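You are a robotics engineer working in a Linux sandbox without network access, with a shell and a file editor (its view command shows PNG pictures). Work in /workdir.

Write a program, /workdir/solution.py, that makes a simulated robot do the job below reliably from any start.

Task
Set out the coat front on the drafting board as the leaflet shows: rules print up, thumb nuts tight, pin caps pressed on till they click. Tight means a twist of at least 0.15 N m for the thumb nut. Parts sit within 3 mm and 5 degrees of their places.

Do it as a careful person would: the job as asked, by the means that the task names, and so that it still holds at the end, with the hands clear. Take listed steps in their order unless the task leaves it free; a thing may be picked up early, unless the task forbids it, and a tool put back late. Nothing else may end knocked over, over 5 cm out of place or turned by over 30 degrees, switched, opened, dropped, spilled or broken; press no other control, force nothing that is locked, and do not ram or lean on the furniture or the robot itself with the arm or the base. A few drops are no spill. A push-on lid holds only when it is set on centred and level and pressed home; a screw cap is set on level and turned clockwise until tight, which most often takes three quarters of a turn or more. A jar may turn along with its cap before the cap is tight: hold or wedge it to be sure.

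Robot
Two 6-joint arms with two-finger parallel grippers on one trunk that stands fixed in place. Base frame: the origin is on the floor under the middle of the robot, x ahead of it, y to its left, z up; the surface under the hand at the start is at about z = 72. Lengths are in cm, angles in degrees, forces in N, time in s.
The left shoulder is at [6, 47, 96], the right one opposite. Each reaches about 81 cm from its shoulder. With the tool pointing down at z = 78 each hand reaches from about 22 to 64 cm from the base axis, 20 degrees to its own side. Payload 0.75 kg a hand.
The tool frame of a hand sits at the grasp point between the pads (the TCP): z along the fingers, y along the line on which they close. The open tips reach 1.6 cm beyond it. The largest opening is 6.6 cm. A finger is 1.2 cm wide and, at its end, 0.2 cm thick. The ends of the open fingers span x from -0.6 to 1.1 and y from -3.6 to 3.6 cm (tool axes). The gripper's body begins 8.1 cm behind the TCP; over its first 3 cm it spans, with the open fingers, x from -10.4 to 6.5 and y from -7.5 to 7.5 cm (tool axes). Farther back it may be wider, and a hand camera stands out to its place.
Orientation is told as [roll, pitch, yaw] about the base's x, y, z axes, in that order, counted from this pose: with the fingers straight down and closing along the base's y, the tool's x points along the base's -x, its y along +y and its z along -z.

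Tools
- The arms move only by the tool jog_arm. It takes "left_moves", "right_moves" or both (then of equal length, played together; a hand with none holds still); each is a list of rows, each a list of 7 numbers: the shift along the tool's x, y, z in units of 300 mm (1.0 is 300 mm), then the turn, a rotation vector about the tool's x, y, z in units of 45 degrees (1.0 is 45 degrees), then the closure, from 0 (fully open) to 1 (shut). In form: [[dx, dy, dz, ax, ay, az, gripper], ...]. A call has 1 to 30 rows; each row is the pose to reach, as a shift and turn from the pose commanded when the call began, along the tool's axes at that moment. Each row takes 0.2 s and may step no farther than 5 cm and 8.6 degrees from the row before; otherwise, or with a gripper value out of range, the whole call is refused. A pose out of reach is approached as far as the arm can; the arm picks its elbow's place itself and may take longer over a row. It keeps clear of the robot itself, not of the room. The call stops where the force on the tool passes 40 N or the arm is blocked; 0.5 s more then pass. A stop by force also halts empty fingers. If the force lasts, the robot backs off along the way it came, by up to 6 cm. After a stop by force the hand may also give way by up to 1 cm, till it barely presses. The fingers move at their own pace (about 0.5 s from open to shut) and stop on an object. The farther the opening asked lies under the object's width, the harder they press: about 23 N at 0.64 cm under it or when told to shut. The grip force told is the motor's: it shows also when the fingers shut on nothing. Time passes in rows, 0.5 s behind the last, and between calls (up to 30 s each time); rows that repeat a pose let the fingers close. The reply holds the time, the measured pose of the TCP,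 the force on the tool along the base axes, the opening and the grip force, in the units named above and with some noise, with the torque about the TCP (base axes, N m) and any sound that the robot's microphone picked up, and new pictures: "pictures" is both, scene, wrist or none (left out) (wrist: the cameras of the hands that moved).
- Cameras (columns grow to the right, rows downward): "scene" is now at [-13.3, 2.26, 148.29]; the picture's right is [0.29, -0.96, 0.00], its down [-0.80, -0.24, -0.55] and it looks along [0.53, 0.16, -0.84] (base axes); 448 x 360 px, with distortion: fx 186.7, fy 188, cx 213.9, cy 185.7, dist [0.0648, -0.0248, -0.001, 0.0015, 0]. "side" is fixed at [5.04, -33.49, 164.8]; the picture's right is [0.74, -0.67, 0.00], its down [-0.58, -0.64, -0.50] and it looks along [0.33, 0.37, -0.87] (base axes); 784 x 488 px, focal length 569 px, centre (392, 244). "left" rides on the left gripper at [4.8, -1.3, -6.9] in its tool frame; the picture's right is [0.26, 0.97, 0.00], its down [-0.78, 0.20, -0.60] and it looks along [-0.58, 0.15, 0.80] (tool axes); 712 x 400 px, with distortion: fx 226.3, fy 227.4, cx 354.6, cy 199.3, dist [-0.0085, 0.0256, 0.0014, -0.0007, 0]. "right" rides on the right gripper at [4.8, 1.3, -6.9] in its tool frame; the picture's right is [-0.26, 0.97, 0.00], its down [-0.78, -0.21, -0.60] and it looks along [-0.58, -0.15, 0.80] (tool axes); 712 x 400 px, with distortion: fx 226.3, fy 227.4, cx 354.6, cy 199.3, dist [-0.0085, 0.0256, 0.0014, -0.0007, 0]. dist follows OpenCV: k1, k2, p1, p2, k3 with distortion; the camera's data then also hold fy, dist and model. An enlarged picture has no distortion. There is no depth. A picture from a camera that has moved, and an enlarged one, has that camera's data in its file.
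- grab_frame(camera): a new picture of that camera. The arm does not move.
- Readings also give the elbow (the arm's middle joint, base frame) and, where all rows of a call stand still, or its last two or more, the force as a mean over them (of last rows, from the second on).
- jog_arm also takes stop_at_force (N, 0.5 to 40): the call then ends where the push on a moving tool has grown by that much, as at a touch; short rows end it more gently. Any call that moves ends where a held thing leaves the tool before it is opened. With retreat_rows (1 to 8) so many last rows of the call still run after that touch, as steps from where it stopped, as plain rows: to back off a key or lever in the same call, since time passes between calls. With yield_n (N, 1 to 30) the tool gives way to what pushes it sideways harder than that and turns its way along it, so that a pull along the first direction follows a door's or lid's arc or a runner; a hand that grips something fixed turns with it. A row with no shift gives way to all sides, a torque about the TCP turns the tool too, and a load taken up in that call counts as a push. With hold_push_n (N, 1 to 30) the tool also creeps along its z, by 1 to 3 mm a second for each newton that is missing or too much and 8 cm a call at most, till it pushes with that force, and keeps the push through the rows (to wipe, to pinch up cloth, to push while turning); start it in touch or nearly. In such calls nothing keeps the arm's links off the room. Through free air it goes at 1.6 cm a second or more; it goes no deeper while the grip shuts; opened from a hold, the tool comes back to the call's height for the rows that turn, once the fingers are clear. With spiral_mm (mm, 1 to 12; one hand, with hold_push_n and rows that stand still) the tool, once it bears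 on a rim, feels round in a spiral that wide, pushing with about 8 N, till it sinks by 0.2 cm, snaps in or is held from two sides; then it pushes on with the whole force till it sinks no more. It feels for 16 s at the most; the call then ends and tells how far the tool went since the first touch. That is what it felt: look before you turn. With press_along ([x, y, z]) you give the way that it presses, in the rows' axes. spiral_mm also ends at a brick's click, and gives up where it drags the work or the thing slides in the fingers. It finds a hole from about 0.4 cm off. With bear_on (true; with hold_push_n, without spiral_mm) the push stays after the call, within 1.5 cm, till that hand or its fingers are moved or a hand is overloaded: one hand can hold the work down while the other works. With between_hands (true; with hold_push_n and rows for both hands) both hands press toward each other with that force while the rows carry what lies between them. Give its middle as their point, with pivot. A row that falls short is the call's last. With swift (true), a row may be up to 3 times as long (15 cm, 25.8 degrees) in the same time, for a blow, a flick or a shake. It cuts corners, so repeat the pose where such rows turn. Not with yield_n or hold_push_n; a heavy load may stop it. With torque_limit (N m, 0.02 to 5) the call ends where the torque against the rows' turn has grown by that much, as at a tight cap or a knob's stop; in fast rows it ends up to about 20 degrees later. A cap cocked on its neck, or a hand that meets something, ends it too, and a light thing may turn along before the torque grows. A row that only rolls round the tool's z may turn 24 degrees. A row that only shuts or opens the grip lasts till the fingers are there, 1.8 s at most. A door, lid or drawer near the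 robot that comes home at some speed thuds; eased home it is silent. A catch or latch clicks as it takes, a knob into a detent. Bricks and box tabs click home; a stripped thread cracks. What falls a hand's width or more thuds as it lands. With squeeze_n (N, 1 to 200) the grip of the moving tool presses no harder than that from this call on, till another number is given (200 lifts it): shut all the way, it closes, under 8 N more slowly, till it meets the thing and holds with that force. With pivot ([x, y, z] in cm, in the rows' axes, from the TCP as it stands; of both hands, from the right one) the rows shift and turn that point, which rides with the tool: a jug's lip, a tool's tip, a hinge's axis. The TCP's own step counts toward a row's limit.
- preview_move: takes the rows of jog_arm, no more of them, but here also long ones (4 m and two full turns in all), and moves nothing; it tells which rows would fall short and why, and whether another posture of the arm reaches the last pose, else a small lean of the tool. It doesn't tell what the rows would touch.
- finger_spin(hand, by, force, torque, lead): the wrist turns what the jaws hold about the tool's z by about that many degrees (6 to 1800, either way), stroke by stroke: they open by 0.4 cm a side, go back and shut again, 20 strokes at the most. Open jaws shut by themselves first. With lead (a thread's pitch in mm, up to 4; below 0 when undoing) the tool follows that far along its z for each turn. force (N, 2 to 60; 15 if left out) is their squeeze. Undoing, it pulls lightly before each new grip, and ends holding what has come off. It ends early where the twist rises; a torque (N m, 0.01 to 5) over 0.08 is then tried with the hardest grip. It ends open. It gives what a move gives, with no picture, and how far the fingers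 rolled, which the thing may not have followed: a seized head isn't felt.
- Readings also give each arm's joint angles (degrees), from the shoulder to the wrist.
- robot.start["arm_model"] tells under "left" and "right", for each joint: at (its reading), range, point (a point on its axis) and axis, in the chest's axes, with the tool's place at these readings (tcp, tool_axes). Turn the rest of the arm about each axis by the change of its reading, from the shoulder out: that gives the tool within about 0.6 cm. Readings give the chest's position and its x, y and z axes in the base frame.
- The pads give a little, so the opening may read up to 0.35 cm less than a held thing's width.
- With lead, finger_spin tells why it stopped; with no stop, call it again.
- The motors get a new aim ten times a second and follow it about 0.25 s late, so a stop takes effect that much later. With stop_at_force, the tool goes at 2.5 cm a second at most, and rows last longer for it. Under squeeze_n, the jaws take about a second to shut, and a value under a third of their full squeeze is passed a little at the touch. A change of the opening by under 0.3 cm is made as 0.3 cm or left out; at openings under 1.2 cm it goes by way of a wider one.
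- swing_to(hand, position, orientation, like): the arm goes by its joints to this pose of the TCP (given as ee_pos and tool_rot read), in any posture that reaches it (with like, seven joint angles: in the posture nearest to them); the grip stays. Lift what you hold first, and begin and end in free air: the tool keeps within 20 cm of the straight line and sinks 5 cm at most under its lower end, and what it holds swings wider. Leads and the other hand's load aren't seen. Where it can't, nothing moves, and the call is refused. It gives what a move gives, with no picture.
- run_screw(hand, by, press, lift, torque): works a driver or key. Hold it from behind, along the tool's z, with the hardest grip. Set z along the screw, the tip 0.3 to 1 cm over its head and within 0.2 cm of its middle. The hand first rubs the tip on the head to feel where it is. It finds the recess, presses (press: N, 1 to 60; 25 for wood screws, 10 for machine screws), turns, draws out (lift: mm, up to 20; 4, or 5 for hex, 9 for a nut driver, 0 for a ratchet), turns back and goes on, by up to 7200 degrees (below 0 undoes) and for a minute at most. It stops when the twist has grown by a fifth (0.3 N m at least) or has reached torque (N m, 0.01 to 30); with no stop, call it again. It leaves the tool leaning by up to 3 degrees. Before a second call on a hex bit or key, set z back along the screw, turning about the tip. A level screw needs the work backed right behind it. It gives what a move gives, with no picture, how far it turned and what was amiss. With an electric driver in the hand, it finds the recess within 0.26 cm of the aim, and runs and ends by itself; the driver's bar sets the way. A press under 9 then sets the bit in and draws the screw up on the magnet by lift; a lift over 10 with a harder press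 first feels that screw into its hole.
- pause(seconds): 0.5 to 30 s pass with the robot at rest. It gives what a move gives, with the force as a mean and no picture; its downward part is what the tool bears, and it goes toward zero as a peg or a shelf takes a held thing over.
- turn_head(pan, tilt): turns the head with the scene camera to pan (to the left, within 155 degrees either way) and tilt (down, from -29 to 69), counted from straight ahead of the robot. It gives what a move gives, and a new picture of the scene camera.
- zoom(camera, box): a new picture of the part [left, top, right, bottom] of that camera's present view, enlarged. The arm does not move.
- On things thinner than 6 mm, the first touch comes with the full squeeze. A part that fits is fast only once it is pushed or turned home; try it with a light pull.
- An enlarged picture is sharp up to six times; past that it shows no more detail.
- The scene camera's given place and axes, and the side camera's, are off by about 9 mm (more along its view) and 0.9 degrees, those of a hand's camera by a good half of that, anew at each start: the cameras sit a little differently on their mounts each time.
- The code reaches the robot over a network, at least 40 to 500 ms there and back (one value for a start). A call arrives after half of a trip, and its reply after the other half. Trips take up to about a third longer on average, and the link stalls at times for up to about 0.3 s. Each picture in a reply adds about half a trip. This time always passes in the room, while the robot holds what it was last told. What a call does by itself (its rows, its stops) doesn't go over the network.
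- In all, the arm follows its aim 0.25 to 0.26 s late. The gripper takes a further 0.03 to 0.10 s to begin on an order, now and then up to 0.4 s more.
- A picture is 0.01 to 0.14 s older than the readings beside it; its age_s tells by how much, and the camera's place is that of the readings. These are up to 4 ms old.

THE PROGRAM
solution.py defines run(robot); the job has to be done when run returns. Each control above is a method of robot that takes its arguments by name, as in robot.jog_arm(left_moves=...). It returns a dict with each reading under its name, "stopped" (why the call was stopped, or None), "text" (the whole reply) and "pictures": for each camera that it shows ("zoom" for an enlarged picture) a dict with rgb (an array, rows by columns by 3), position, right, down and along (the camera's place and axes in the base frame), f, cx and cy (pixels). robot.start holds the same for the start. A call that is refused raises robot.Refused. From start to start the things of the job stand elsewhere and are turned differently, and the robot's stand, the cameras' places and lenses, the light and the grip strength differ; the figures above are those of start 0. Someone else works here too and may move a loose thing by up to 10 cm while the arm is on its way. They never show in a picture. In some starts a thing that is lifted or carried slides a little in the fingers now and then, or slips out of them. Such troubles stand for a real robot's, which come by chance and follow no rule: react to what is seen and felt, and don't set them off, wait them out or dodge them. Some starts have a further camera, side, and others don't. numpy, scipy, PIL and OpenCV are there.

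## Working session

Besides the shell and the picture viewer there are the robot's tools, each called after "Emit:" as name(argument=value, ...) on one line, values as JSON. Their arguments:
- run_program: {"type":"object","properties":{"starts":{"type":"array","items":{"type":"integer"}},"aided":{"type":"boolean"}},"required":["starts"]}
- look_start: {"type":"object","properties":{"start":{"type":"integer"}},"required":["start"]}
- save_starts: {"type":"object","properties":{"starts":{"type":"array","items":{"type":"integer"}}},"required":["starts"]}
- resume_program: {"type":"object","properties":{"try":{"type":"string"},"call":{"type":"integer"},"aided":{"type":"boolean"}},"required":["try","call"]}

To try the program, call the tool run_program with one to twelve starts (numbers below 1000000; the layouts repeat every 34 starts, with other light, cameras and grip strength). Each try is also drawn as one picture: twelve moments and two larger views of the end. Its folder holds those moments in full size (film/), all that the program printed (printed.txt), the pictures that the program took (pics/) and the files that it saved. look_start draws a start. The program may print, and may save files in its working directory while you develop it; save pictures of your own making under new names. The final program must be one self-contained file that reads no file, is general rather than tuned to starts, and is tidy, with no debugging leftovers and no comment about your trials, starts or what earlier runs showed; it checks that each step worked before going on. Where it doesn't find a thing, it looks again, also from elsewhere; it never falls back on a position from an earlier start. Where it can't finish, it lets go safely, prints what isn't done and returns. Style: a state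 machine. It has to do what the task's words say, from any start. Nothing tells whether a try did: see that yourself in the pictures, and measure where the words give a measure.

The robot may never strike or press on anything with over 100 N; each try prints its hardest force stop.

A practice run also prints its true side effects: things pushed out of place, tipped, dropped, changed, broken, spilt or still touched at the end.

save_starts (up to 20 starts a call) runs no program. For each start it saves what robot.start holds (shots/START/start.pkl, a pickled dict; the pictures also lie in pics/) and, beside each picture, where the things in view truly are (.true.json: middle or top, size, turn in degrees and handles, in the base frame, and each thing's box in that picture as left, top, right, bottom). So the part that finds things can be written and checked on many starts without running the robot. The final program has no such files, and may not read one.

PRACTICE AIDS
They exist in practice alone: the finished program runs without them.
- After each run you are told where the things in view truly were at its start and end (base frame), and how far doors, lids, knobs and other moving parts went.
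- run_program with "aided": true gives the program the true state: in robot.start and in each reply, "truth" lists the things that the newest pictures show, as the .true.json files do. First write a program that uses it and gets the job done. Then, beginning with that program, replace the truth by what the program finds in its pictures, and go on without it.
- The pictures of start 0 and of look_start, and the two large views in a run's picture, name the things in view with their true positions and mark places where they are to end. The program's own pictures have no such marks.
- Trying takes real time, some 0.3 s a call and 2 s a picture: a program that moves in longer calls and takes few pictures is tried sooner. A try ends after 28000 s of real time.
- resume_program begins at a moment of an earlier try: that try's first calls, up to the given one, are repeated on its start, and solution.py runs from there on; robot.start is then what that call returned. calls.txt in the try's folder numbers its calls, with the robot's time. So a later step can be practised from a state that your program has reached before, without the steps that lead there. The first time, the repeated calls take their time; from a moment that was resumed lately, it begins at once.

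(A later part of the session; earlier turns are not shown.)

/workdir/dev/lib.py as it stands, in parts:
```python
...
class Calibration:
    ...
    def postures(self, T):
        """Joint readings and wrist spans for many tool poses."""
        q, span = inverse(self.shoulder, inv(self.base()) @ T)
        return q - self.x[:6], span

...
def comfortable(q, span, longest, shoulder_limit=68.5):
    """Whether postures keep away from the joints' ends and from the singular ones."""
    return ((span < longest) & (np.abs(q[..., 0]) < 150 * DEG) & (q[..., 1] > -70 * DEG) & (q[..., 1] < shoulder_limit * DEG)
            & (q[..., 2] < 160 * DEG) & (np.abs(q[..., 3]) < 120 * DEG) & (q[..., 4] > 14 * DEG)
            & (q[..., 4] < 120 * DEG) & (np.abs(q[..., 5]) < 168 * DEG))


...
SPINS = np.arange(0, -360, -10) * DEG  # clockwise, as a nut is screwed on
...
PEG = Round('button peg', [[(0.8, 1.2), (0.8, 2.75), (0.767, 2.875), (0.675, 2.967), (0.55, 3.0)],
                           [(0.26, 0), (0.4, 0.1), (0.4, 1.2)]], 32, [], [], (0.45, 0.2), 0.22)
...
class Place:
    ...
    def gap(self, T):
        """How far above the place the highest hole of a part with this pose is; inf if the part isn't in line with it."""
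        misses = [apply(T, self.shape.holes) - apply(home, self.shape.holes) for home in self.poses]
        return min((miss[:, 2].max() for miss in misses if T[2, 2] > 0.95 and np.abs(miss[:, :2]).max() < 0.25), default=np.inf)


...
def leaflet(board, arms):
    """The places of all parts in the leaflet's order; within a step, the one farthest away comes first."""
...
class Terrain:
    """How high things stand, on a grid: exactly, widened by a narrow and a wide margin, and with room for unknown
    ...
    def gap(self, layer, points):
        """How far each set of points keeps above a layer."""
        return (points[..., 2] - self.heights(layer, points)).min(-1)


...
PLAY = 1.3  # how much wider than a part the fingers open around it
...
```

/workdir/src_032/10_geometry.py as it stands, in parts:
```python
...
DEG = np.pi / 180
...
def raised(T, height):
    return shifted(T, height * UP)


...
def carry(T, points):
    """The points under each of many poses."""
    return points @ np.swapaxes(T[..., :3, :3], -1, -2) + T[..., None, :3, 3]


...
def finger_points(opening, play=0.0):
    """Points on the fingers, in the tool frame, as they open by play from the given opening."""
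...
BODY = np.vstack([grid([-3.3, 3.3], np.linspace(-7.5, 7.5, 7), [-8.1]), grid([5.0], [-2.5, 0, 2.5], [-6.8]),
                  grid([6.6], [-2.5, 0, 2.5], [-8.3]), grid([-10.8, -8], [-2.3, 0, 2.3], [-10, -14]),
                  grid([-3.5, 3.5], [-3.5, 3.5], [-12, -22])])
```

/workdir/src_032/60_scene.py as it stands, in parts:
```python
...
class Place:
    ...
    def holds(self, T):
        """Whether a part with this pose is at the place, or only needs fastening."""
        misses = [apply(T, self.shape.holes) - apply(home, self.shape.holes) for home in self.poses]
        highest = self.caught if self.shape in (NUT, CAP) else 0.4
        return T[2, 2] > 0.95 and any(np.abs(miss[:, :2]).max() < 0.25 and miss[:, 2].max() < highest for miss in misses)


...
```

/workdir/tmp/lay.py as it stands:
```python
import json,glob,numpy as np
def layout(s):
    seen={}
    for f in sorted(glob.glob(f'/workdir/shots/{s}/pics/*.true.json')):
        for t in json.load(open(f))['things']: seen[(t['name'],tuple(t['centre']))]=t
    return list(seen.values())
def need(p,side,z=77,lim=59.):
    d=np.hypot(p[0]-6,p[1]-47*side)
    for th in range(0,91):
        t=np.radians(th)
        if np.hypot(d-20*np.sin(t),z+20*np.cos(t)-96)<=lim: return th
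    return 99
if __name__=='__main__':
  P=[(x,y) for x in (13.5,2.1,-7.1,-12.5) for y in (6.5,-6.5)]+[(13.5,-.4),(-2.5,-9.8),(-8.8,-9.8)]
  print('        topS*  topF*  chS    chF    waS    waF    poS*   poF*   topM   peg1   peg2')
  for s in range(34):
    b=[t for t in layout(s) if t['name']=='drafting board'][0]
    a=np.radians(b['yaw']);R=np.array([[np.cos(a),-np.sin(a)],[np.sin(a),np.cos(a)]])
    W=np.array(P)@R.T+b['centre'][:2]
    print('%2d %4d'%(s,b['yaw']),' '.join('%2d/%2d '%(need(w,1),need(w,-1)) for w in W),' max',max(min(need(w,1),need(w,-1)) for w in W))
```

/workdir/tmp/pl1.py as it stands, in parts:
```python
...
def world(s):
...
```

```bash
cd /workdir && ls runs | tail -8; cat dev/c_main.py; cat src/30_board.py | sed -n 1,121p; cat src/debug.py
```

```text
032_start3
032_start33
032_start8
033_start4
033_start8
034_start4
034_start8
035_start4
def _hook(job):
    if job.state.name == 'LOCATE':
        for p in job.places: p.done = True
        log('HOOK board at', job.board.T[:3, 3], 'home', job.home)
        job.state = State.CHOOSE
    return False
STOP[0] = _hook


# ----------------------------------------------------------------------------
# The drafting board. Its frame: middle of the top face, x toward TOP, y toward the labels
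# ----------------------------------------------------------------------------

TABLE_Z, BOARD_Z = 72.0, 74.0
BOARD_SIZE = (34.0, 24.0)
TOP, CHEST, WAIST, POCKET, SIDE, FRONT = 13.5, 2.1, -7.1, -12.5, 6.5, -6.5
PINS = {(TOP, SIDE): 2.3, (TOP, -0.4): 2.3, (TOP, FRONT): 1.8, (CHEST, SIDE): 2.3, (CHEST, FRONT): 1.8,
        (WAIST, SIDE): 1.8, (WAIST, FRONT): 2.3, (POCKET, SIDE): 1.8, (POCKET, FRONT): 1.8}
STUDS = [pin for pin in PINS if pin[0] in (TOP, POCKET) and pin[1] in (SIDE, FRONT)]
BUTTONHOLES = [(-2.5, -9.8), (-8.8, -9.8)]
PRINTED = ([[(x, -8.5), (x, 9.0)] for x in (TOP, CHEST, WAIST, POCKET)]
           + [[(-16.0, y), (15.5, y)] for y in (SIDE, FRONT)] + [[(WAIST, FRONT), (TOP, -0.4)]])
LABEL = ((WAIST, 10.4), 4.4, 1.8)


class Board:
    """The board's printed lines, its outline and the rules laid on it, as an edge model."""
    LINE, RIM, PATCH, RULE = range(4)

    def __init__(self, things):
        self.T, self.things, self.found_at, self.adrift = None, things, [], False
        groups = ([(polyline(line, 0.4), self.LINE) for line in PRINTED]
                  + [(polyline(rectangle((0, 0), *BOARD_SIZE), 0.6, True), self.RIM)]
                  + [(polyline(rectangle(*LABEL), 0.4, True), self.PATCH)]
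                  + [(polyline(circle(hole, 0.45, 10), 1, True), self.PATCH) for hole in BUTTONHOLES])
        samples = np.vstack([group for group, _ in groups])
        kinds = np.concatenate([np.full(len(group), kind) for group, kind in groups])
        free = np.linalg.norm(samples[:, None, :2] - np.array(list(PINS)), axis=2).min(1) > 0.9
        self.samples, self.kinds = samples[free], kinds[free]

    def corners(self):
        return apply(self.T, np.c_[rectangle((0, 0), *BOARD_SIZE), np.zeros(4)])

    def under(self, point, margin=0.0):
        return (np.abs(apply(inv(self.T), point)[:2]) < np.array(BOARD_SIZE) / 2 + margin).all()

    def image(self, view):
        return view.log

    def edges(self, view, T):
        hidden, groups = np.zeros(view.rgb.shape[:2], np.uint8), []

        def add(rows, kinds):
            u = view.project(apply(T, rows[:, :3])).astype(int)
            keep = cv2.dilate(hidden, np.ones((9, 9)))[u[:, 1], u[:, 0]] == 0
            groups.append((rows[keep], kinds[keep]))

        for k in np.argsort([-thing.T[2, 3] for thing in self.things]):
            thing = self.things[k]
            local = inv(self.T) @ thing.T
            if thing.place and thing.place.done and isinstance(thing.shape, Plate):
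                points, along, outward, kinds = thing.shape.edges(view, T @ local)
                rows = np.c_[apply(local, points), along @ local[:3, :3].T, outward @ local[:3, :3].T]
                rows = rows[kinds == Plate.OUTLINE][::2]
                add(rows, np.full(len(rows), self.RULE + k))
            if self.under(thing.middle, thing.shape.radius + 3):
                thing.shape.paint(hidden, view, T @ local)
        seen = view.shows(apply(T, self.samples[:, :3]), 0.3)
        add(self.samples[seen], self.kinds[seen])
        rows, kinds = (np.concatenate(column) for column in zip(*groups))
        return rows[:, :3], rows[:, 3:6], rows[:, 6:], kinds

    def score(self, profiles, at, kinds, scale):
        rows, red = np.arange(len(profiles))[:, None], profiles[..., 0]
        smooth, total = cv2.blur(red, (3, 1)), np.cumsum(red, 1)
        wide = np.clip(np.round(0.16 * scale + 3), 3, 10).astype(int)[:, None]
        core = np.maximum(wide // 2 - 1, 1)
        middle = (total[rows, at + core] - total[rows, at - core - 1]) / (2 * core + 1)
        left, right = smooth[rows, at - wide], smooth[rows, at + wide]
        line = (left + right) / 2 - middle - 0.3 * np.abs(left - right)
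        level = np.exp(smooth)
        step = (level[:, at - 2] - level[:, at + 2]) / np.maximum(level[:, at - 6], level[:, at + 6])
        score = np.choose(kinds[:, None], [line, step, -step], mode='clip')
        strength = np.clip((score - 0.05) / 0.2, 0, 1)
        for kind in np.unique(kinds[kinds >= self.RULE]):
            own, shape = kinds == kind, self.things[kind - self.RULE].shape
            score[own], strength[own] = shape.score(profiles[own], at, np.full(own.sum(), shape.OUTLINE), scale[own])
        return score, strength

    def follow(self, view):
        """Fits the board in a view; if it has been pushed or slid (adrift), it is moved with all that lies on it."""
        fit = fit_edges(view, self, self.T, stiffness(0.5, 1.0), (6, 3, 2))
        if fit.seen > 100 and fit.share < 0.65:
            for guess in [self.T] + self.guesses(view, self.T[:3, 3], 31)[:2]:
                other = fit_edges(view, self, guess, stiffness(1, 1), (16, 8, 4, 2))
                if other.agreeing > max(100, 1.3 * fit.agreeing) and other.share > 0.65:
                    fit = other
            log('!! board doubted', fit.seen, fit.agreeing, tw(twist_between(self.T, fit.T)))  #D
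        T = flat(*fit.T[:2, 3], BOARD_Z, heading(fit.T[:2, 0]))
        moved = np.abs(apply(T @ inv(self.T), self.corners()) - self.corners()).max()
        doubt = 0.2 + 0.02 * np.linalg.norm(view.camera[:3, 3] - T[:3, 3])
        if fit.agreeing > 100 and fit.share > 0.65 and (moved > doubt or self.adrift):
            log('!! BOARD MOVED', fit.seen, fit.agreeing, tw(twist_between(self.T, fit.T)))  #D
            self.move_to(T)
            self.adrift = False
        return fit

    def move_to(self, T):
        for thing in self.things:
            if self.under(thing.middle):
                thing.T = T @ inv(self.T) @ thing.T
        self.T = T

    def guesses(self, view, centre, half):
        """Poses of the board in the square around centre, by matching its drawing; best first."""
        scale = 3
        plan, points = view.plan(cv2.GaussianBlur(view.log[..., 0], (0, 0), 0.7), centre, half, scale)
        plan = np.clip(cv2.GaussianBlur(plan - cv2.medianBlur(plan, 5), (0, 0), 1), -0.1, 0.02)
        ink = self.samples[self.kinds == self.LINE, :2]
        found, size = [], 19 * scale
        for yaw in np.arange(0, 360, 3) * DEG:
            drawing = np.zeros((2 * size + 1, 2 * size + 1), np.float32)
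            spots = np.round(ink @ rot(2, yaw)[:2, :2].T * scale).astype(int) + size
            drawing[spots[:, 0], spots[:, 1]] = -1
            match = cv2.matchTemplate(plan, cv2.GaussianBlur(drawing, (0, 0), 1), cv2.TM_CCOEFF_NORMED)
            row, column = np.unravel_index(match.argmax(), match.shape)
            found.append((match.max(), flat(*points[row + size, column + size], yaw)))
        return [T for _, T in sorted(found, key=lambda entry: -entry[0])]

import pickle, time, os, sys, traceback
np.set_printoptions(precision=2, suppress=True, linewidth=200)
_OUT = open('out.txt', 'a') if not os.environ.get('OFFLINE') else None
_MOVES = []
_N = [0]
def log(*a):
    print(*a, file=_OUT, flush=True)
def lean(T): return round(np.arccos(np.clip(-T[2, 2], -1, 1)) / DEG)
def tw(d): return np.r_[d[:3] * 10, d[3:] / DEG]
def trace_move(arm, before, goal, terms, moved, free):
    _MOVES.append((arm.name, before, goal, arm.q, arm.command, terms, moved, free, arm.reply['time'], arm.force, arm.slack.x.copy()))
def dump(name, obj):
    pickle.dump(obj, open(name, 'wb'))
def keep(view, tag, *fits, **extra):
    view.marks = [f.marks for f in fits + (getattr(view, 'board_fit', None),) if hasattr(f, 'marks')]
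    _N[0] += 1
    os.makedirs('v', exist_ok=True)
    d = {k: v for k, v in view.__dict__.items() if k in ('focal', 'centre', 'dist', 'told', 'camera', 'tool', 'opening', 'q', 'mount', 'marks')}
    d['png'] = cv2.imencode('.png', view.rgb[..., ::-1])[1]
    d.update(extra); d['inputs'] = [f.inputs for f in fits if hasattr(f, 'inputs')]
    dump('v/%04d_%s.pkl' % (_N[0], tag), d)
    return _N[0]
def load(f):
    d = pickle.load(open(f, 'rb'))
    v = View.__new__(View)
    v.__dict__.update(d)
    v.rgb = np.ascontiguousarray(cv2.imdecode(d['png'], 1)[..., ::-1])
    v.log = np.log(v.rgb.astype(np.float32) + 12)
    return v
def drawn(v, z=1):
    im = cv2.resize(v.rgb[..., ::-1], None, fx=z, fy=z, interpolation=cv2.INTER_CUBIC)
    for u, ok in getattr(v, 'marks', []):
        for a, g in zip(u, ok):
            a = np.clip((a + .5) * z - .5, -50, 5000)
            cv2.circle(im, (int(round(a[0] * 16)), int(round(a[1] * 16))), 14, (255, 255, 0) if g else (0, 0, 255), -1, cv2.LINE_AA, 4)
    return im
class Counted:
    def __init__(self, robot):
        self._robot, self.start, self.Refused, self.n, self.last = robot, robot.start, robot.Refused, 0, robot.start
    def __getattr__(self, name):
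        def call(**a):
            self.n += 1
            try: r = getattr(self._robot, name)(**a)
            except self.Refused as e:
                log('REFUSED', name, e); raise
            if 'left_joint angles' in r: self.last = {k: r.get(k) for k in ('time', 'left_joint angles', 'right_joint angles')}
            t = r['text']
            _TEXT.write('#%d %s %s\n%s\n' % (self.n, name, {k: (len(v), np.round(v[-1], 4).tolist()) if k.endswith('_moves') else v for k, v in a.items()}, t)); _TEXT.flush()
            return r
        return call
_TEXT = open('text.txt', 'a') if not os.environ.get('OFFLINE') else None
def _key(r): return np.r_[r['time'], r['left_joint angles'], r['right_joint angles']]
def checkpoint(robot, state, tag=''):
    names = {id(v): k for k, v in globals().items() if isinstance(v, (type, Shape))}
    class P(pickle.Pickler):
        def persistent_id(self, o): return 'robot' if o is robot else ('drop' if isinstance(o, View) else names.get(id(o)))
    os.makedirs('ck', exist_ok=True)
    with open('ck/%05d.pkl' % robot.n, 'wb') as f: P(f).dump(state)
    with open('ck/index.txt', 'a') as f: print(robot.n, *_key(robot.last), file=f)
    log('== checkpoint call', robot.n, 't', robot.last['time'], tag)
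def restore(robot):
    import glob
    if robot.start['time'] < 1: return None
    best = (9e9,)
    for f in glob.glob('/workdir/runs/*/ck/index.txt'):
        for row in np.loadtxt(f, ndmin=2):
            best = min(best, (np.abs(row[1:] - _key(robot.start)).sum(), f, int(row[0])))
    log('restore', best)
    robot.n = best[2]
    return unpickle(best[1].replace('index.txt', '%05d.pkl' % best[2]), robot)
def unpickle(path, robot=None):
    class U(pickle.Unpickler):
        def persistent_load(self, k): return robot if k == 'robot' else None if k == 'drop' else globals()[k]
    return U(open(path, 'rb')).load()
STOP = [None]
def trace_state(job):
    r = job.robot
    if job.state.name in ('CHOOSE', 'TIGHTEN', 'RUN_DOWN', 'PRESS', 'PLAN', 'SEARCH', 'INSERT'): checkpoint(r, job, job.state.name + ' %d ' % sum(p.done for p in job.places) + (job.place.shape.name if job.place else ''))
    else: log('==', job.state.name, 'call', r.n, 't', r.last['time'])
    if STOP[0] and STOP[0](job): job.state = State.FINISH; STOP[0] = None
def debug_run(robot):
    robot = Counted(robot)
    job = restore(robot) or Job(robot)
    try: job.run()
    except Exception:
        log(traceback.format_exc()); print(traceback.format_exc()[-600:])
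    dump('moves.pkl', _MOVES)
```

```bash
cd /workdir && cat tmp/pl6.py; echo ------; cat tmp/pl4.py; echo -----; cat tmp/sub.py; cat build.py; cat lg
```

```text
import sys; sys.path[:0]=['tmp']
from pl1 import *
ang=np.arange(-180,180,5)
f=lambda r:' '.join('%d:%.0f'%(a,v) for a,v in zip(ang,r) if np.isfinite(v))
for a in sys.argv[1:]:
    s,x,y,t=map(float,a.split(','))
    board,arms=world(int(s)); board.T=shifted(board.T,[x,y,0])@flat(0,0,0,t*DEG)
    places=leaflet(board,arms)
    for place in places[:-2]:
        th=min((t for t in board.things if t.shape is place.shape and not t.place),key=lambda t:np.linalg.norm(t.middle-place.T[:3,3])); th.T=place.T; th.place=place
    place=places[-2]; terrain=Terrain(board)
    for up in (0,0.4,0.7,1.1,1.5):
        print(a,up,place.T[:2,3],'%.1f'%stretch(arms,place),[f(hold_efforts(arm,terrain,PEG,raised(place.T,up)[None]).min(-1)[0]) for arm in arms])
------
import sys; sys.path[:0]=['tmp']
import pl1
from pl1 import *
def run(s,d):
    board,arms=world(s); out=[]
    board.T=shifted(board.T,[*d,0])
    for place in leaflet(board,arms):
        th=min((t for t in board.things if t.shape is place.shape and not t.place),key=lambda t:np.linalg.norm(t.middle-place.T[:3,3]))
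        txt=place.shape.name.replace('thumb ','').replace('pin ','').replace('button ','')[:3]+':'
        for hop in range(5):
            m=first_move(arms,board,th,place,[])
            if m is None: txt+='NONE'; break
            if hop==0: txt+='%.0f'%first_move.note[0]
            txt+='%s%d'%(m.arm.name[0].upper(),round(tilt(board.T@m.target@m.hold)))+('/%d'%round(m.sweep/DEG) if m.final and m.sweep else '')
            th.T=board.T@m.target
            if m.final: break
        th.T=place.T; th.place=place; out.append(txt)
    print(s,d,' '.join(out),flush=True)
if sys.argv[1]=='list':
    for s in range(34):
        b,a=world(s); P=apply(b.T,np.c_[list(PINS)+BUTTONHOLES,np.zeros(11)])
        far=np.hypot(P[:,0]-6,47-np.abs(P[:,1])).max()
        print('%d:(%.0f,%.0f,%d) %.1f'%(s,*b.T[:2,3],round(heading(b.T[:2,0])/DEG),far),end='; ')
else:
    for a in sys.argv[1:]:
        s,x,y=map(float,a.split(',')); run(int(s),(x,y))
-----
def sub(f,a,b):
    t=open(f).read(); assert t.count(a)==1,(f,a,t.count(a)); open(f,'w').write(t.replace(a,b))
def cut(f,a,b,new):
    t=open(f).read(); i=t.index(a); j=t.index(b,i+1) if b else len(t); open(f,'w').write(t[:i]+new+t[j:])
import sys,glob,re
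# build.py [experiment.py | --final]: joins src/NN_*.py into solution.py
text=''.join(open(f).read() for f in sorted(glob.glob('/workdir/src/[0-9]*.py')))
arg=sys.argv[1] if len(sys.argv)>1 else ''
if arg=='--final':
    text=''.join(l for l in text.splitlines(True) if not l.rstrip().endswith('#D'))
else:
    text+=open('/workdir/src/debug.py').read()
    open('/workdir/dev/lib.py','w').write(text)
    if arg: text+='\n'+(open('/workdir/dev/x_base.py').read() if 'main' not in arg else '')+open(arg).read()
open('/workdir/solution.py','w').write(text)
compile(text,'solution.py','exec')
print(len(text.splitlines()),'lines')
#!/bin/bash
# lg RUN PATTERN [tail]
grep -E "$2" runs/$1/out.txt | cut -c1-175 | tail -n ${3:-60}
```

```bash
cd /workdir && ./lg 035_start4 "slid|slide|!!|down|HOOK" 60; cat tmp/pl1.py; cat tmp/pl7.py; python3 tmp/pl4.py list
```

```text
slide left [-8.71  0.92  0.  ] [1.77 6.5  2.6 ] tilt 0 1.9
  down [-0.83  0.54 -2.51  0.19  0.27 -0.08] [ 15.5 -10.9  -5.1]
  slide grip 0.56 [ 5.  -3.5 -2.8]
!! MISHAP <run_path>.Mishap: stopped in row 10 (left hand): the force on the tool passed its limit at 40 N (the readings are from after the stop); the commanded pose is now th
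!! SETBACK in SLIDE long rule -> RECOVER
!! BOARD MOVED 142 135 [ 0.54 -3.58 -0.09  0.01 -0.01  0.19]
slide left [-5.49  0.58  0.  ] [1.77 6.5  2.6 ] tilt 0 1.9
  down [-0.31 -0.41 -0.73  0.03 -0.01 -0.  ] [11.7 -7.6 -4.6]
  slide grip 0.56 [11.8 -6.8 -0.8]
  slid [-2.4  -1.03 -0.18] 0.59 [ 24.4 -11.6 -11.6]
  slid [-1.4  -1.14 -0.17] 0.59 [ 26.1  -5.2 -10.9]
!! MISHAP <run_path>.Mishap: a pose was out of reach
!! SETBACK in SLIDE long rule -> RECOVER
HOOK board at [51.12 13.92 74.  ] home [57.4 11.2 74. ]
slide left [ 6.29 -2.72  0.  ] [ 4.05 13.39  0.32] tilt 5 0.0
  down [-1.48  0.21 -0.22  0.23 -0.12 -0.48] [0.6 0.9 3.5]
  slide grip 0.0 [1.3 0.3 2. ]
!! MISHAP <run_path>.Mishap: stopped in row 7 (left hand): the force on the tool passed its limit at 40 N (the readings are from after the stop); the commanded pose is now the
!! SETBACK in SLIDE long rule -> RECOVER
slide left [ 6.73 -2.77  0.  ] [ 3.79 13.4   0.32] tilt 5 0.0
  down [-0.62  0.57 -0.61  0.01 -0.04  0.09] [-5.3  5.2  4.5]
  slide grip 0.0 [-4.5  5.   3. ]
!! MISHAP <run_path>.Mishap: stopped in row 7 (left hand): the force on the tool passed its limit at 40 N (the readings are from after the stop); the commanded pose is now the
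!! SETBACK in SLIDE long rule -> RECOVER
slide left [ 6.78 -2.77  0.  ] [ 4.38 13.21  0.27] tilt 5 0.0
  down [ 0.65 -1.23 -1.01 -0.19  0.06 -0.35] [-6.1  5.2  3.7]
  slide grip 0.0 [-5.5  5.8  3.2]
!! MISHAP <run_path>.Mishap: stopped in row 7 (left hand): the force on the tool passed its limit at 42 N (the readings are from after the stop); the commanded pose is now the
!! SETBACK in SLIDE long rule -> RECOVER
slide left [ 7.   -2.66  0.  ] [ 3.39 13.4   0.32] tilt 5 0.0
  down [-0.71  0.61 -1.6   0.04  0.16  0.17] [0.7 1.3 3. ]
  slide grip 0.0 [0.4 1.3 3.6]
!! MISHAP <run_path>.Mishap: stopped in row 8 (left hand): the force on the tool passed its limit at 41 N (the readings are from after the stop); the commanded pose is now the
!! SETBACK in SLIDE long rule -> RECOVER
slide left [ 6.77 -2.7   0.  ] [ 4.26 13.22  0.27] tilt 5 0.0
  down [ 0.02 -0.88  0.41 -0.06 -0.09 -0.02] [ 1.1 -2.8  1.8]
  slide grip 0.0 [ 2.4 -1.8  2.7]
!! MISHAP <run_path>.Mishap: stopped in row 7 (left hand): the force on the tool passed its limit at 41 N (the readings are from after the stop); the commanded pose is now the
!! SETBACK in SLIDE long rule -> RECOVER
import sys,glob,os
os.environ['OFFLINE']='1'
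sys.path[:0]=['dev','tmp']
from lib import *
from lay import layout
SH={'long drafting rule':LONG,'top line rule':TOP_RULE,'chest line rule':CHEST_RULE,'waist line rule':WAIST_RULE,'pocket line rule':POCKET_RULE,'lapel rule':LAPEL,'armhole template':ARMHOLE,'thumb nut':NUT,'pin cap':CAP,'button peg':PEG}
class Rb: pass
def world(s):
    rb=Rb(); rb.start=pickle.load(open(f'shots/{s}/start.pkl','rb'))
    things=[]; board=Board(things); L=layout(s)
    for t in L:
        c=np.array(t['centre']); yaw=t['yaw']*DEG
        if t['name']=='drafting board': board.T=flat(*c[:2],74,yaw); continue
        sh=SH[t['name']]
        R=rot(2,yaw)@rot(1,t.get('tilt',0)*DEG)
        mid=(sh.hull.max(0)+sh.hull.min(0))/2*[1,1,0]+[0,0,sh.height/2]
        T=pose(R,c-R@mid)
        if isinstance(sh,Plate): T[2,3]=73.6
        else: T[2,3]+=max(0,72-apply(T,sh.hull)[:,2].min())
        things.append(Thing(sh,at_rest(sh,T)))
        if sh is CAP:
            for d in ((0,-5),(0,-10),(0,-15),(-4.5,-10)): things.append(Thing(sh,shifted(T,[*d,0])))
    board.found_at=[apply(t.T,t.shape.hull) for t in things]
    return board,[Arm(rb,n,board) for n in ('left','right')]
def tilt(T): return np.arccos(-T[2,2])/DEG*np.sign(-T[2,0]+1e-9)
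if __name__=='__main__':
  for s in (map(int,sys.argv[1:]) if sys.argv[1:] else range(34)):
    board,arms=world(s); out=[]; t0=time.time()
    for place in leaflet(board,arms):
        th=min((t for t in board.things if t.shape is place.shape and not t.place),key=lambda t:np.linalg.norm(t.middle-place.T[:3,3]))
        txt=place.shape.name.replace('thumb ','').replace('pin ','').replace('button ','')[:3]+':'
        for hop in range(5):
            m=first_move(arms,board,th,place,[])
            if m is None: txt+='NONE'; break
            if hop==0: txt+='%.0f'%first_move.note[0]
            txt+='%s%d'%(m.arm.name[0].upper(),round(tilt(board.T@m.target@m.hold)))+('/%d'%round(m.sweep/DEG) if m.final and m.sweep else '')
            th.T=board.T@m.target
            if m.final: break
        th.T=place.T; th.place=place; out.append(txt)
    print(s,' '.join(out),'%.0fs'%(time.time()-t0),flush=True)
import sys; sys.path[:0]=['tmp']
from pl1 import *
for s in (4,1,33):
    board,arms=world(s); j=Job.__new__(Job); j.hands=Rb(); j.hands.arms=arms; j.board,j.things,j.places,j.home=board,board.things,leaflet(board,arms),board.T[:3,3]
    way=j.board_way(); t0=time.time(); arm,g,o=board_grip(arms,board,way); print(s,way,arm.name,g[:3,3],lean(g),time.time()-t0)
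    board.move_to(shifted(board.T,way)); print(' again',j.board_way())
    for place in j.places:
        th=min((t for t in board.things if t.shape is place.shape and not t.place),key=lambda t:np.linalg.norm(t.middle-place.T[:3,3])); th.T=place.T; th.place=place; place.done=True
    way=j.board_way()
    if way.any(): arm,g,o=board_grip(arms,board,way); print(' back',way,arm.name,g[:3,3],lean(g))
0:(42,12,85) 63.9; 1:(52,12,-88) 70.2; 2:(44,12,-6) 66.0; 3:(46,17,-96) 62.9; 4:(56,12,84) 74.0; 5:(44,8,-175) 67.7; 6:(39,18,-92) 58.0; 7:(41,22,-90) 56.6; 8:(49,23,-2) 64.3; 9:(48,17,4) 66.8; 10:(46,22,-91) 60.3; 11:(44,11,-178) 66.1; 12:(48,15,7) 67.3; 13:(39,22,-88) 55.1; 14:(42,11,-91) 61.5; 15:(44,13,-94) 63.3; 16:(47,22,-95) 60.2; 17:(41,22,-93) 56.7; 18:(41,12,-90) 61.2; 19:(52,6,-91) 68.1; 20:(40,12,-88) 61.6; 21:(38,20,-88) 56.1; 22:(48,23,-93) 61.0; 23:(42,12,-85) 63.2; 24:(44,21,-88) 60.3; 25:(44,17,-2) 63.0; 26:(40,22,-97) 55.5; 27:(47,13,-90) 66.8; 28:(43,16,-91) 61.6; 29:(40,11,87) 63.2; 30:(45,20,-90) 60.6; 31:(42,21,-90) 57.8; 32:(43,6,177) 67.1; 33:(53,13,-90) 71.0; 
```

```bash
cd /workdir && ./lg 034_start4 "INSERT|CHECK|!!|plan" 100 | tail -50; ./lg 032_start1 "button peg|plan" 100 | tail -22; ./lg 032_start33 "button peg|plan" 100 | tail -22
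```

```text
CHECK armhole template 0.98 [-0.11 -0.9  -0.25  0.04 -0.92  0.42]
plan right final [-12.5  -6.5   1. ] tilts [40, 40] hold [-0.55  0.    2.17] sweep 40 [7.89 2.56 5.34 0.  ]
== checkpoint call 621 t 1055.1 INSERT 8 thumb nut
  INSERT thumb nut 0 True shift 0 off 0.19 height 0.84 of 0.72 [0.84]
  INSERT thumb nut 1 True shift 0 off 0.06 height 1.15 of 0.72 [1.15]
  INSERT thumb nut 2 True shift 0 off 0.06 height 0.60 of 0.72 [0.6]
plan right final [-12.5   6.5   1. ] tilts [15, 15] hold [-0.    0.    2.29] sweep 70 [2.43 0.33 2.1  0.  ]
== checkpoint call 897 t 1436.5 INSERT 8 thumb nut
  INSERT thumb nut 0 True shift 0 off 0.16 height 0.86 of 0.72 [0.86]
  INSERT thumb nut 1 True shift 0 off 0.03 height 0.60 of 0.72 [0.6]
plan right transfer [-15.  10.   0.] tilts [5, 5] hold [0.22 0.   2.27] sweep 30 [4.5  0.04 0.07 4.39]
!! SETBACK in SET_DOWN thumb nut -> PLAN
plan left final [13.5 -6.5  1. ] tilts [10, 10] hold [0.11 0.   2.29] sweep 150 [1.45 0.29 1.16 0.  ]
== checkpoint call 1069 t 1740.1 INSERT 8 thumb nut
  INSERT thumb nut 0 True shift 0 off 0.02 height 0.60 of 0.72 [0.6]
plan right transfer [-15.  10.   0.] tilts [5, 5] hold [0.22 0.   2.27] sweep 30 [4.23 0.04 0.07 4.12]
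!! SETBACK in SET_DOWN thumb nut -> PLAN
plan left final [13.5  6.5  1.5] tilts [5, 5] hold [0.22 0.   2.27] sweep 180 [1.13 0.33 0.81 0.  ]
== checkpoint call 1181 t 1973.2 INSERT 8 thumb nut
  INSERT thumb nut 0 True shift 0 off 0.04 height 0.60 of 0.72 [0.6]
== CHECK call 1237 t 2130.3
== CHECK call 1303 t 2238.2
== CHECK call 1362 t 2340.1
== CHECK call 1404 t 2427.6
plan left final [-7.1 -6.5  1.5] tilts [35, 35] hold [-0.45  0.    2.06] sweep 0 [5.25 2.82 2.43 0.  ]
== checkpoint call 1460 t 2525.8 INSERT 12 pin cap
  INSERT pin cap 0 True shift 0 off 0.05 height 0.21 of 0.55 [0.21]
plan right transfer [-15.  10.   0.] tilts [5, 5] hold [0.22 0.   2.12] sweep 0 [4.62 0.04 0.07 4.51]
!! SETBACK in SET_DOWN pin cap -> PLAN
plan left final [ 2.1 -6.5  1. ] tilts [15, 15] hold [-0.    0.    2.14] sweep 0 [1.5  0.39 1.11 0.  ]
== checkpoint call 1523 t 2605.9 INSERT 13 pin cap
  INSERT pin cap 0 True shift 0 off 0.10 height 0.68 of 0.55 [0.68]
  INSERT pin cap 1 True shift 0 off 0.04 height 0.22 of 0.55 [0.22]
plan right final [-7.1  6.5  1. ] tilts [25, 25] hold [-0.23  0.    2.12] sweep 0 [2.76 1.1  1.66 0.  ]
== checkpoint call 1576 t 2667.8 INSERT 14 pin cap
  INSERT pin cap 0 True shift 0 off 0.01 height 0.14 of 0.55 [0.14]
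plan right transfer [-15.  10.   0.] tilts [5, 5] hold [0.22 0.   2.12] sweep 0 [3.88 0.05 0.07 3.77]
!! SETBACK in SET_DOWN pin cap -> PLAN
plan left final [13.5 -0.4  1.5] tilts [5, 5] hold [0.22 0.   2.12] sweep 0 [0.82 0.36 0.45 0.  ]
== checkpoint call 1649 t 2768.9 INSERT 15 pin cap
  INSERT pin cap 0 True shift 0 off 0.01 height 0.22 of 0.55 [0.22]
plan right transfer [-15.  10.   0.] tilts [5, 5] hold [0.22 0.   2.12] sweep 0 [3.88 0.06 0.07 3.76]
!! SETBACK in SET_DOWN pin cap -> PLAN
plan left final [2.1 6.5 1.5] tilts [5, 5] hold [0.22 0.   2.12] sweep 0 [0.79 0.33 0.45 0.  ]
== checkpoint call 1713 t 2852.5 INSERT 16 pin cap
  INSERT pin cap 0 True shift 0 off 0.00 height 0.18 of 0.55 [0.18]
!! SETBACK in PLAN button peg -> LOCATE
!! SETBACK in PLAN button peg -> LOCATE
!! SETBACK in PLAN button peg -> LOCATE
!! SETBACK in PLAN button peg -> LOCATE
438 button peg refit 0.85 1.00 [ 0.96  0.02 -0.46  0.35 -1.12 14.54]
CHECK button peg 0.85 [ 0.96  0.02 -0.46]
== checkpoint call 2051 t 3972.6 CHOOSE 18 button peg
== checkpoint call 2051 t 3972.6 PLAN 18 button peg
plan right transfer [ 12. -10.   0.] tilts [10, 10] hold [0.54 0.   3.27] sweep 0 [4.47 0.39 0.33 3.74]
439 button peg refit 0.90 1.00 [ 2.74 -0.94 -0.17  0.3   0.1  -2.37]
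440 button peg refit 0.91 0.91 [ 0.13 -0.8   0.21  0.35  0.58  5.58]
!! SETBACK in SET_DOWN button peg -> PLAN
== checkpoint call 2075 t 4016.8 PLAN 18 button peg
plan left final [-8.8 -9.8 -1.2] tilts [10, 10] hold [0.11 0.   3.39] sweep 0 [0.75 0.17 0.57 0.  ]
441 button peg refit 0.88 1.00 [ 0.5  -0.73 -0.4  -0.16 -0.5  -1.41]
442 button peg refit 0.84 0.88 [ 0.45  0.22 -0.08 -0.83 -0.56 -8.74]
== checkpoint call 2091 t 4048.0 INSERT 18 button peg
443 button peg refit 0.83 0.88 [-0.36  0.33  0.35  0.12 -0.14 -3.84]
444 button peg refit 0.83 0.84 [ 0.14 -0.19 -0.14  0.32 -0.4   3.89]
  INSERT button peg 0 True off 0.13 height 1.07 of 0.75 [1.07]
445 button peg refit 0.86 0.88 [ 0.03  0.23  0.2  -0.05  0.61 -4.3 ]
446 button peg refit 0.68 0.84 [-0.   -0.19 -0.27  0.13  0.29  3.12]
  INSERT button peg 1 True off 0.09 height -0.03 of 0.75 [-0.03]
447 button peg refit 0.85 1.00 [ 0.92 -0.55 -0.01  0.31 -1.4  -0.28]
CHECK button peg 0.85 [ 0.92 -0.55 -0.01]
== checkpoint call 2121 t 4085.4 CHOOSE 19 button peg
228 button peg refit 0.86 0.94 [ 0.12 -0.17  0.17  0.05  0.04  2.87]
229 button peg refit 0.59 0.88 [ 0.99  0.36 -0.25  0.13 -1.14  3.35]
  INSERT button peg 0 True off 0.19 height -0.10 of 0.75 [-0.1]
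230 button peg refit 0.93 1.00 [ 0.75 -0.62 -0.1  -0.22 -0.82  0.1 ]
CHECK button peg 0.93 [ 0.75 -0.62 -0.1 ]
== checkpoint call 2037 t 3360.1 CHOOSE 18 button peg
== checkpoint call 2037 t 3360.1 PLAN 18 button peg
plan right transfer [ 13.5 -10.    0. ] tilts [10, 10] hold [0.54 0.   3.27] sweep 0 [4.43 0.37 0.56 3.49]
231 button peg refit 0.93 1.00 [-1.16 -0.31  0.24  0.69  0.54 -3.22]
232 button peg refit 0.93 0.84 [1.48 0.83 1.48 0.25 0.01 0.41]
!! SETBACK in SET_DOWN button peg -> PLAN
== checkpoint call 2057 t 3393.7 PLAN 18 button peg
plan left final [-2.5 -9.8 -1.2] tilts [10, 10] hold [0.11 0.   3.39] sweep 0 [0.46 0.32 0.15 0.  ]
233 button peg refit 0.95 1.00 [ 2.09  0.47 -0.07 -0.27 -0.74  3.03]
234 button peg refit 0.95 0.78 [ 0.25 -0.21  0.53 -0.05 -0.71 -0.05]
== checkpoint call 2073 t 3421.2 INSERT 18 button peg
235 button peg refit 0.94 0.81 [-0.08  0.43  0.17  0.04 -0.02  0.54]
236 button peg refit 0.68 0.81 [-0.4  -0.23 -0.26  0.27  1.26 -2.9 ]
  INSERT button peg 0 True off 0.04 height -0.05 of 0.75 [-0.05]
237 button peg refit 0.91 1.00 [ 0.69 -0.65  0.16 -0.3  -0.72  8.58]
CHECK button peg 0.91 [ 0.69 -0.65  0.16]
== checkpoint call 2092 t 3438.9 CHOOSE 19 button peg
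```

```bash
cd /workdir && python3 build.py && sed -i 's/for up in (0,0.4,0.7,1.1,1.5)/for up in (0,0.4,0.7,1.1,1.3,1.5,1.8,2.2,2.6)/' tmp/pl6.py && python3 tmp/pl6.py 4,0,0,0 4,-4.2,1.2,0; grep -n "BODY\|^FINGER\|^HAND\|^PAD\|^TIP" -A3 src/10_geometry.py | head -70
```

```text
2221 lines
4,0,0,0 0 [64.63  1.92] 74.0 ['', '']
4,0,0,0 0.4 [64.63  1.92] 74.0 ['', '']
4,0,0,0 0.7 [64.63  1.92] 74.0 ['', '']
4,0,0,0 1.1 [64.63  1.92] 74.0 ['', '']
4,0,0,0 1.3 [64.63  1.92] 74.0 ['', '']
4,0,0,0 1.5 [64.63  1.92] 74.0 ['', '']
4,0,0,0 1.8 [64.63  1.92] 74.0 ['-50:9 50:7', '']
4,0,0,0 2.2 [64.63  1.92] 74.0 ['-50:8 50:6 55:8', '']
4,0,0,0 2.6 [64.63  1.92] 74.0 ['-50:7 50:5 55:7 60:10', '']
4,-4.2,1.2,0 0 [60.43  3.12] 69.9 ['', '']
4,-4.2,1.2,0 0.4 [60.43  3.12] 69.9 ['', '']
4,-4.2,1.2,0 0.7 [60.43  3.12] 69.9 ['', '']
4,-4.2,1.2,0 1.1 [60.43  3.12] 69.9 ['-35:4 35:3 40:3', '']
4,-4.2,1.2,0 1.3 [60.43  3.12] 69.9 ['-40:4 -35:3 -30:6 35:2 40:3', '50:8 55:10']
4,-4.2,1.2,0 1.5 [60.43  3.12] 69.9 ['-45:6 -40:4 -35:3 -30:5 35:2 40:3 45:4', '50:8 55:9']
4,-4.2,1.2,0 1.8 [60.43  3.12] 69.9 ['-45:5 -40:3 -35:3 -30:5 35:2 40:2 45:4 50:5', '-50:9 50:7 55:9']
4,-4.2,1.2,0 2.2 [60.43  3.12] 69.9 ['-50:6 -45:4 -40:3 -35:3 -30:5 30:5 35:2 40:2 45:3 50:4 55:6', '-55:11 -50:8 50:7 55:8']
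4,-4.2,1.2,0 2.6 [60.43  3.12] 69.9 ['-50:6 -45:4 -40:3 -35:3 -30:4 30:5 35:2 40:2 45:3 50:4 55:5 60:7', '-55:10 -50:6 50:6 55:7 60:9']
129:TIP, PAD = 1.6, 0.33  # the middle of the fingertips, along the tool's z and x
130-
131-
132-def forward(shoulder, q):
--
163:FINGER = np.array([[-8.1, 2.7, 0.9, 2.7], [-4.5, 2.8, 0.62, 2.6], [-2.0, 1.85, 0.36, 1.7],
164-                   [0.0, 1.1, 0.16, 0.8], [TIP, 0.58, 0.0, 0.25]])
165-
166-
--
182:BODY = np.vstack([grid([-3.3, 3.3], np.linspace(-7.5, 7.5, 7), [-8.1]), grid([5.0], [-2.5, 0, 2.5], [-6.8]),
183-                  grid([6.6], [-2.5, 0, 2.5], [-8.3]), grid([-10.8, -8], [-2.3, 0, 2.3], [-10, -14]),
184-                  grid([-3.5, 3.5], [-3.5, 3.5], [-12, -22])])
```

```bash
cd /workdir && sed -n 120,184p src/10_geometry.py; cat > tmp/pl8.py <<'E'
import sys; sys.path[:0]=['tmp']
from pl1 import *
s=4
board,arms=world(s)
places=leaflet(board,arms)
for place in places[:-2]:
    th=min((t for t in board.things if t.shape is place.shape and not t.place),key=lambda t:np.linalg.norm(t.middle-place.T[:3,3])); th.T=place.T; th.place=place
terrain=Terrain(board)
for place in places[-2:]:
  print(place.T[:3,3])
  for arm in arms:
    for up in (0.7,1.3):
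      for c in (-65,-60,-55,-50,-45,45,50,55,60,65):
        k=(c+180)//5
        T=raised(place.T,up)@PEG.holds[k]
        q,span=arm.calibration.postures(T)
        ok=comfortable(q,span,60.1,69)
        if not ok.any(): continue
        tips=carry(T[ok],finger_points(PEG.width-0.1,PLAY)); body=carry(T[ok],BODY)
        print(arm.name,up,c,'n',ok.sum(),'spin',(SPINS[ok]/DEG).round(),'tips narrow',terrain.gap(terrain.narrow,tips),'exact',terrain.gap(terrain.exact,tips),'body roomy',terrain.gap(terrain.roomy,body),'narrow',terrain.gap(terrain.narrow,body))
E
python3 tmp/pl8.py
```

```text
# ----------------------------------------------------------------------------
# Arm kinematics. Joints: azimuth, shoulder, elbow, forearm roll, wrist, hand roll
# ----------------------------------------------------------------------------

UPPER_ARM = np.array([5.955, 0.0, 30.0])
FOREARM, HAND = 30.0, 19.97
FLANGE = np.array([[0.0, 0, 1], [0, 1, 0], [-1, 0, 0]])
TIP, PAD = 1.6, 0.33  # the middle of the fingertips, along the tool's z and x


def forward(shoulder, q):
    """The tool's pose, and a point on and the direction of each joint's axis."""
    base = rot(2, q[0])
    upper = base @ rot(1, q[1])
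    fore = upper @ rot(1, q[2] - np.pi / 2) @ rot(0, q[3])
    hand = fore @ rot(1, q[4]) @ rot(0, q[5])
    elbow = shoulder + upper @ UPPER_ARM
    wrist = elbow + FOREARM * fore[:, 0]
    points = np.array([shoulder, shoulder, elbow, wrist, wrist, wrist])
    axes = np.array([UP, base[:, 1], base[:, 1], fore[:, 0], fore[:, 1], hand[:, 0]])
    return pose(hand @ FLANGE, wrist + HAND * hand[:, 0]), points, axes


def inverse(shoulder, T, bend=1.0):
    """Elbow-up joint angles, and the wrist's distance from the shoulder, for one pose or many."""
    d = T[..., :3, 3] - HAND * T[..., :3, 2] - shoulder
    span, upper = np.linalg.norm(d, axis=-1), np.linalg.norm(UPPER_ARM)
    offset = np.arctan2(UPPER_ARM[0], UPPER_ARM[2])
    fold = np.arccos(np.clip((span ** 2 - upper ** 2 - FOREARM ** 2) / (2 * upper * FOREARM), -1, 1))
    azimuth = np.arctan2(d[..., 1], d[..., 0])
    pitch = (np.arctan2(np.hypot(d[..., 0], d[..., 1]), d[..., 2]) - offset
             - np.arctan2(FOREARM * np.sin(fold), upper + FOREARM * np.cos(fold)))
    fore = rot(2, azimuth) @ rot(1, pitch + fold + offset - np.pi / 2)
    W = np.swapaxes(fore, -1, -2) @ T[..., :3, :3] @ FLANGE.T
    return np.stack([azimuth, pitch, fold + offset,
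                     np.arctan2(bend * W[..., 1, 0], -bend * W[..., 2, 0]),
                     bend * np.arccos(np.clip(W[..., 0, 0], -1, 1)),
                     np.arctan2(bend * W[..., 0, 1], bend * W[..., 0, 2])], -1), span


# Sections of a finger: tool z, half its width, and its inner and outer face beyond half the opening.
FINGER = np.array([[-8.1, 2.7, 0.9, 2.7], [-4.5, 2.8, 0.62, 2.6], [-2.0, 1.85, 0.36, 1.7],
                   [0.0, 1.1, 0.16, 0.8], [TIP, 0.58, 0.0, 0.25]])


def finger_section(z):
    return [np.interp(z, FINGER[:, 0], FINGER[:, k]) for k in (1, 2, 3)]


def finger_points(opening, play=0.0):
    """Points on the fingers, in the tool frame, as they open by play from the given opening."""
    sections = []
    for z in (TIP, 1.0, 0.3, -0.5, -1.4, -2.4, -3.4, -4.5):
        half, inner, outer = finger_section(z)
        faces = opening / 2 + np.array([inner, outer + play / 2])
        sections.append(grid(PAD + half * np.linspace(-1, 1, 3 if z > 0 else 4), np.r_[faces, -faces], [z]))
    return np.vstack(sections)


# Points on the gripper's body, its camera, its cable bracket and the wrist.
BODY = np.vstack([grid([-3.3, 3.3], np.linspace(-7.5, 7.5, 7), [-8.1]), grid([5.0], [-2.5, 0, 2.5], [-6.8]),
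                  grid([6.6], [-2.5, 0, 2.5], [-8.3]), grid([-10.8, -8], [-2.3, 0, 2.3], [-10, -14]),
                  grid([-3.5, 3.5], [-3.5, 3.5], [-12, -22])])
[64.63  1.92 72.8 ]
left 1.3 -65 n 1 spin [-290.] tips narrow [-1.35] exact [-1.1] body roomy [-5.83] narrow [-4.13]
left 1.3 -55 n 1 spin [-290.] tips narrow [-0.81] exact [-0.73] body roomy [-3.16] narrow [-1.46]
left 1.3 -50 n 1 spin [-310.] tips narrow [-0.54] exact [-0.54] body roomy [-0.09] narrow [-0.09]
left 1.3 50 n 1 spin [-120.] tips narrow [-0.46] exact [1.16] body roomy [2.3] narrow [2.8]
left 1.3 55 n 1 spin [-110.] tips narrow [-0.81] exact [-0.73] body roomy [1.54] narrow [1.54]
left 1.3 65 n 1 spin [-110.] tips narrow [-1.35] exact [-1.1] body roomy [-0.45] narrow [-0.45]
[65.28  8.19 72.8 ]
left 0.7 -65 n 2 spin [-270. -320.] tips narrow [-0.25 -1.29] exact [-0.25 -0.25] body roomy [-4.73 -5.24] narrow [-4.23 -5.24]
left 0.7 -60 n 4 spin [-270. -280. -310. -320.] tips narrow [ 0.02 -1.01 -0.84 -0.84] exact [ 0.02 -0.92 -0.84  0.02] body roomy [-3.41 -5.61 -3.91 -3.91] narrow [-2.91 -3.91 -3.91 -3.91]
left 0.7 -55 n 3 spin [-270. -280. -320.] tips narrow [ 0.29 -0.65 -0.38] exact [ 0.29 -0.56  0.29] body roomy [-4.09 -4.26 -2.56] narrow [-1.56 -2.56 -2.56]
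left 0.7 -50 n 4 spin [-270. -280. -310. -320.] tips narrow [ 0.56 -0.29  0.06  0.06] exact [ 0.56 -0.2   0.06  0.56] body roomy [-2.72 -2.89 -1.19 -1.19] narrow [-0.19 -1.19 -1.19 -1.19]
left 0.7 -45 n 5 spin [-270. -280. -290. -310. -320.] tips narrow [0.68 0.07 0.07 0.43 0.43] exact [0.82 0.15 0.15 0.5  0.82] body roomy [-1.35 -1.52 -1.52  0.18  0.18] narrow [1.18 0.18 0.18 0.18 0.18]
left 0.7 45 n 6 spin [ -90. -100. -110. -120. -130. -140.] tips narrow [0.68 0.07 0.07 0.43 0.43 0.43] exact [0.82 0.15 0.15 0.82 0.5  0.82] body roomy [2.92 2.49 2.49 2.42 2.42 2.42] narrow [3.92 2.92 2.49 2.42 2.42 2.42]
left 0.7 50 n 4 spin [ -90. -100. -130. -140.] tips narrow [ 0.56 -0.29  0.06  0.06] exact [ 0.56 -0.2   0.06  0.56] body roomy [1.94 1.94 1.44 1.44] narrow [2.94 1.94 1.44 1.44]
left 0.7 55 n 3 spin [ -90. -100. -140.] tips narrow [ 0.29 -0.65 -0.38] exact [ 0.29 -0.56  0.29] body roomy [0.94 0.94 0.44] narrow [1.94 0.94 0.44]
left 0.7 60 n 4 spin [ -90. -100. -130. -140.] tips narrow [ 0.02 -1.01 -0.84 -0.84] exact [ 0.02 -0.92 -0.84  0.02] body roomy [-0.05 -0.05 -0.55 -0.55] narrow [ 0.95 -0.05 -0.55 -0.55]
left 0.7 65 n 3 spin [ -90. -100. -140.] tips narrow [-0.25 -1.37 -1.29] exact [-0.25 -1.29 -0.25] body roomy [-1.05 -1.05 -1.55] narrow [-0.05 -1.05 -1.55]
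left 1.3 -65 n 3 spin [-270. -280. -320.] tips narrow [ 0.35 -0.77 -0.69] exact [ 0.35 -0.69  0.35] body roomy [-4.13 -6.25 -4.64] narrow [-3.63 -4.63 -4.64]
left 1.3 -60 n 5 spin [-270. -280. -310. -320. -330.] tips narrow [ 0.62 -0.41 -0.24 -0.24 -0.24] exact [ 0.62 -0.32 -0.24  0.62  0.62] body roomy [-2.81 -5.01 -3.31 -3.31 -4.31] narrow [-2.31 -3.31 -3.31 -3.31 -3.31]
left 1.3 -55 n 4 spin [-270. -280. -320. -330.] tips narrow [ 0.89 -0.05  0.22  0.22] exact [0.89 0.04 0.89 0.89] body roomy [-3.49 -3.66 -1.96 -1.96] narrow [-0.96 -1.96 -1.96 -1.96]
left 1.3 -50 n 5 spin [-270. -280. -310. -320. -330.] tips narrow [1.16 0.31 0.66 0.66 0.66] exact [1.16 0.4  0.66 1.16 1.16] body roomy [-2.12 -2.29 -0.59 -0.59 -0.59] narrow [ 0.41 -0.59 -0.59 -0.59 -0.59]
left 1.3 -45 n 5 spin [-270. -280. -290. -310. -320.] tips narrow [1.28 0.67 0.67 1.03 1.03] exact [1.42 0.75 0.75 1.1  1.42] body roomy [-0.75 -0.92 -0.92  0.78  0.78] narrow [1.78 0.78 0.78 0.78 0.78]
left 1.3 45 n 6 spin [ -90. -100. -110. -120. -130. -140.] tips narrow [1.28 0.67 0.67 1.03 1.03 1.03] exact [1.42 0.75 0.75 1.42 1.1  1.42] body roomy [3.52 3.09 3.09 3.02 3.02 3.02] narrow [4.52 3.52 3.09 3.02 3.02 3.02]
left 1.3 50 n 4 spin [ -90. -100. -130. -140.] tips narrow [1.16 0.31 0.66 0.66] exact [1.16 0.4  0.66 1.16] body roomy [2.54 2.54 2.04 2.04] narrow [3.54 2.54 2.04 2.04]
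left 1.3 55 n 4 spin [ -90. -100. -140. -150.] tips narrow [ 0.89 -0.05  0.22  0.22] exact [0.89 0.04 0.89 0.89] body roomy [1.54 1.54 1.04 1.04] narrow [2.54 1.54 1.04 1.04]
left 1.3 60 n 5 spin [ -90. -100. -130. -140. -150.] tips narrow [ 0.62 -0.41 -0.24 -0.24 -0.24] exact [ 0.62 -0.32 -0.24  0.62  0.62] body roomy [0.55 0.55 0.05 0.05 0.05] narrow [1.55 0.55 0.05 0.05 0.05]
left 1.3 65 n 3 spin [ -90. -100. -140.] tips narrow [ 0.35 -0.77 -0.69] exact [ 0.35 -0.69  0.35] body roomy [-0.45 -0.45 -0.95] narrow [ 0.55 -0.45 -0.95]
```

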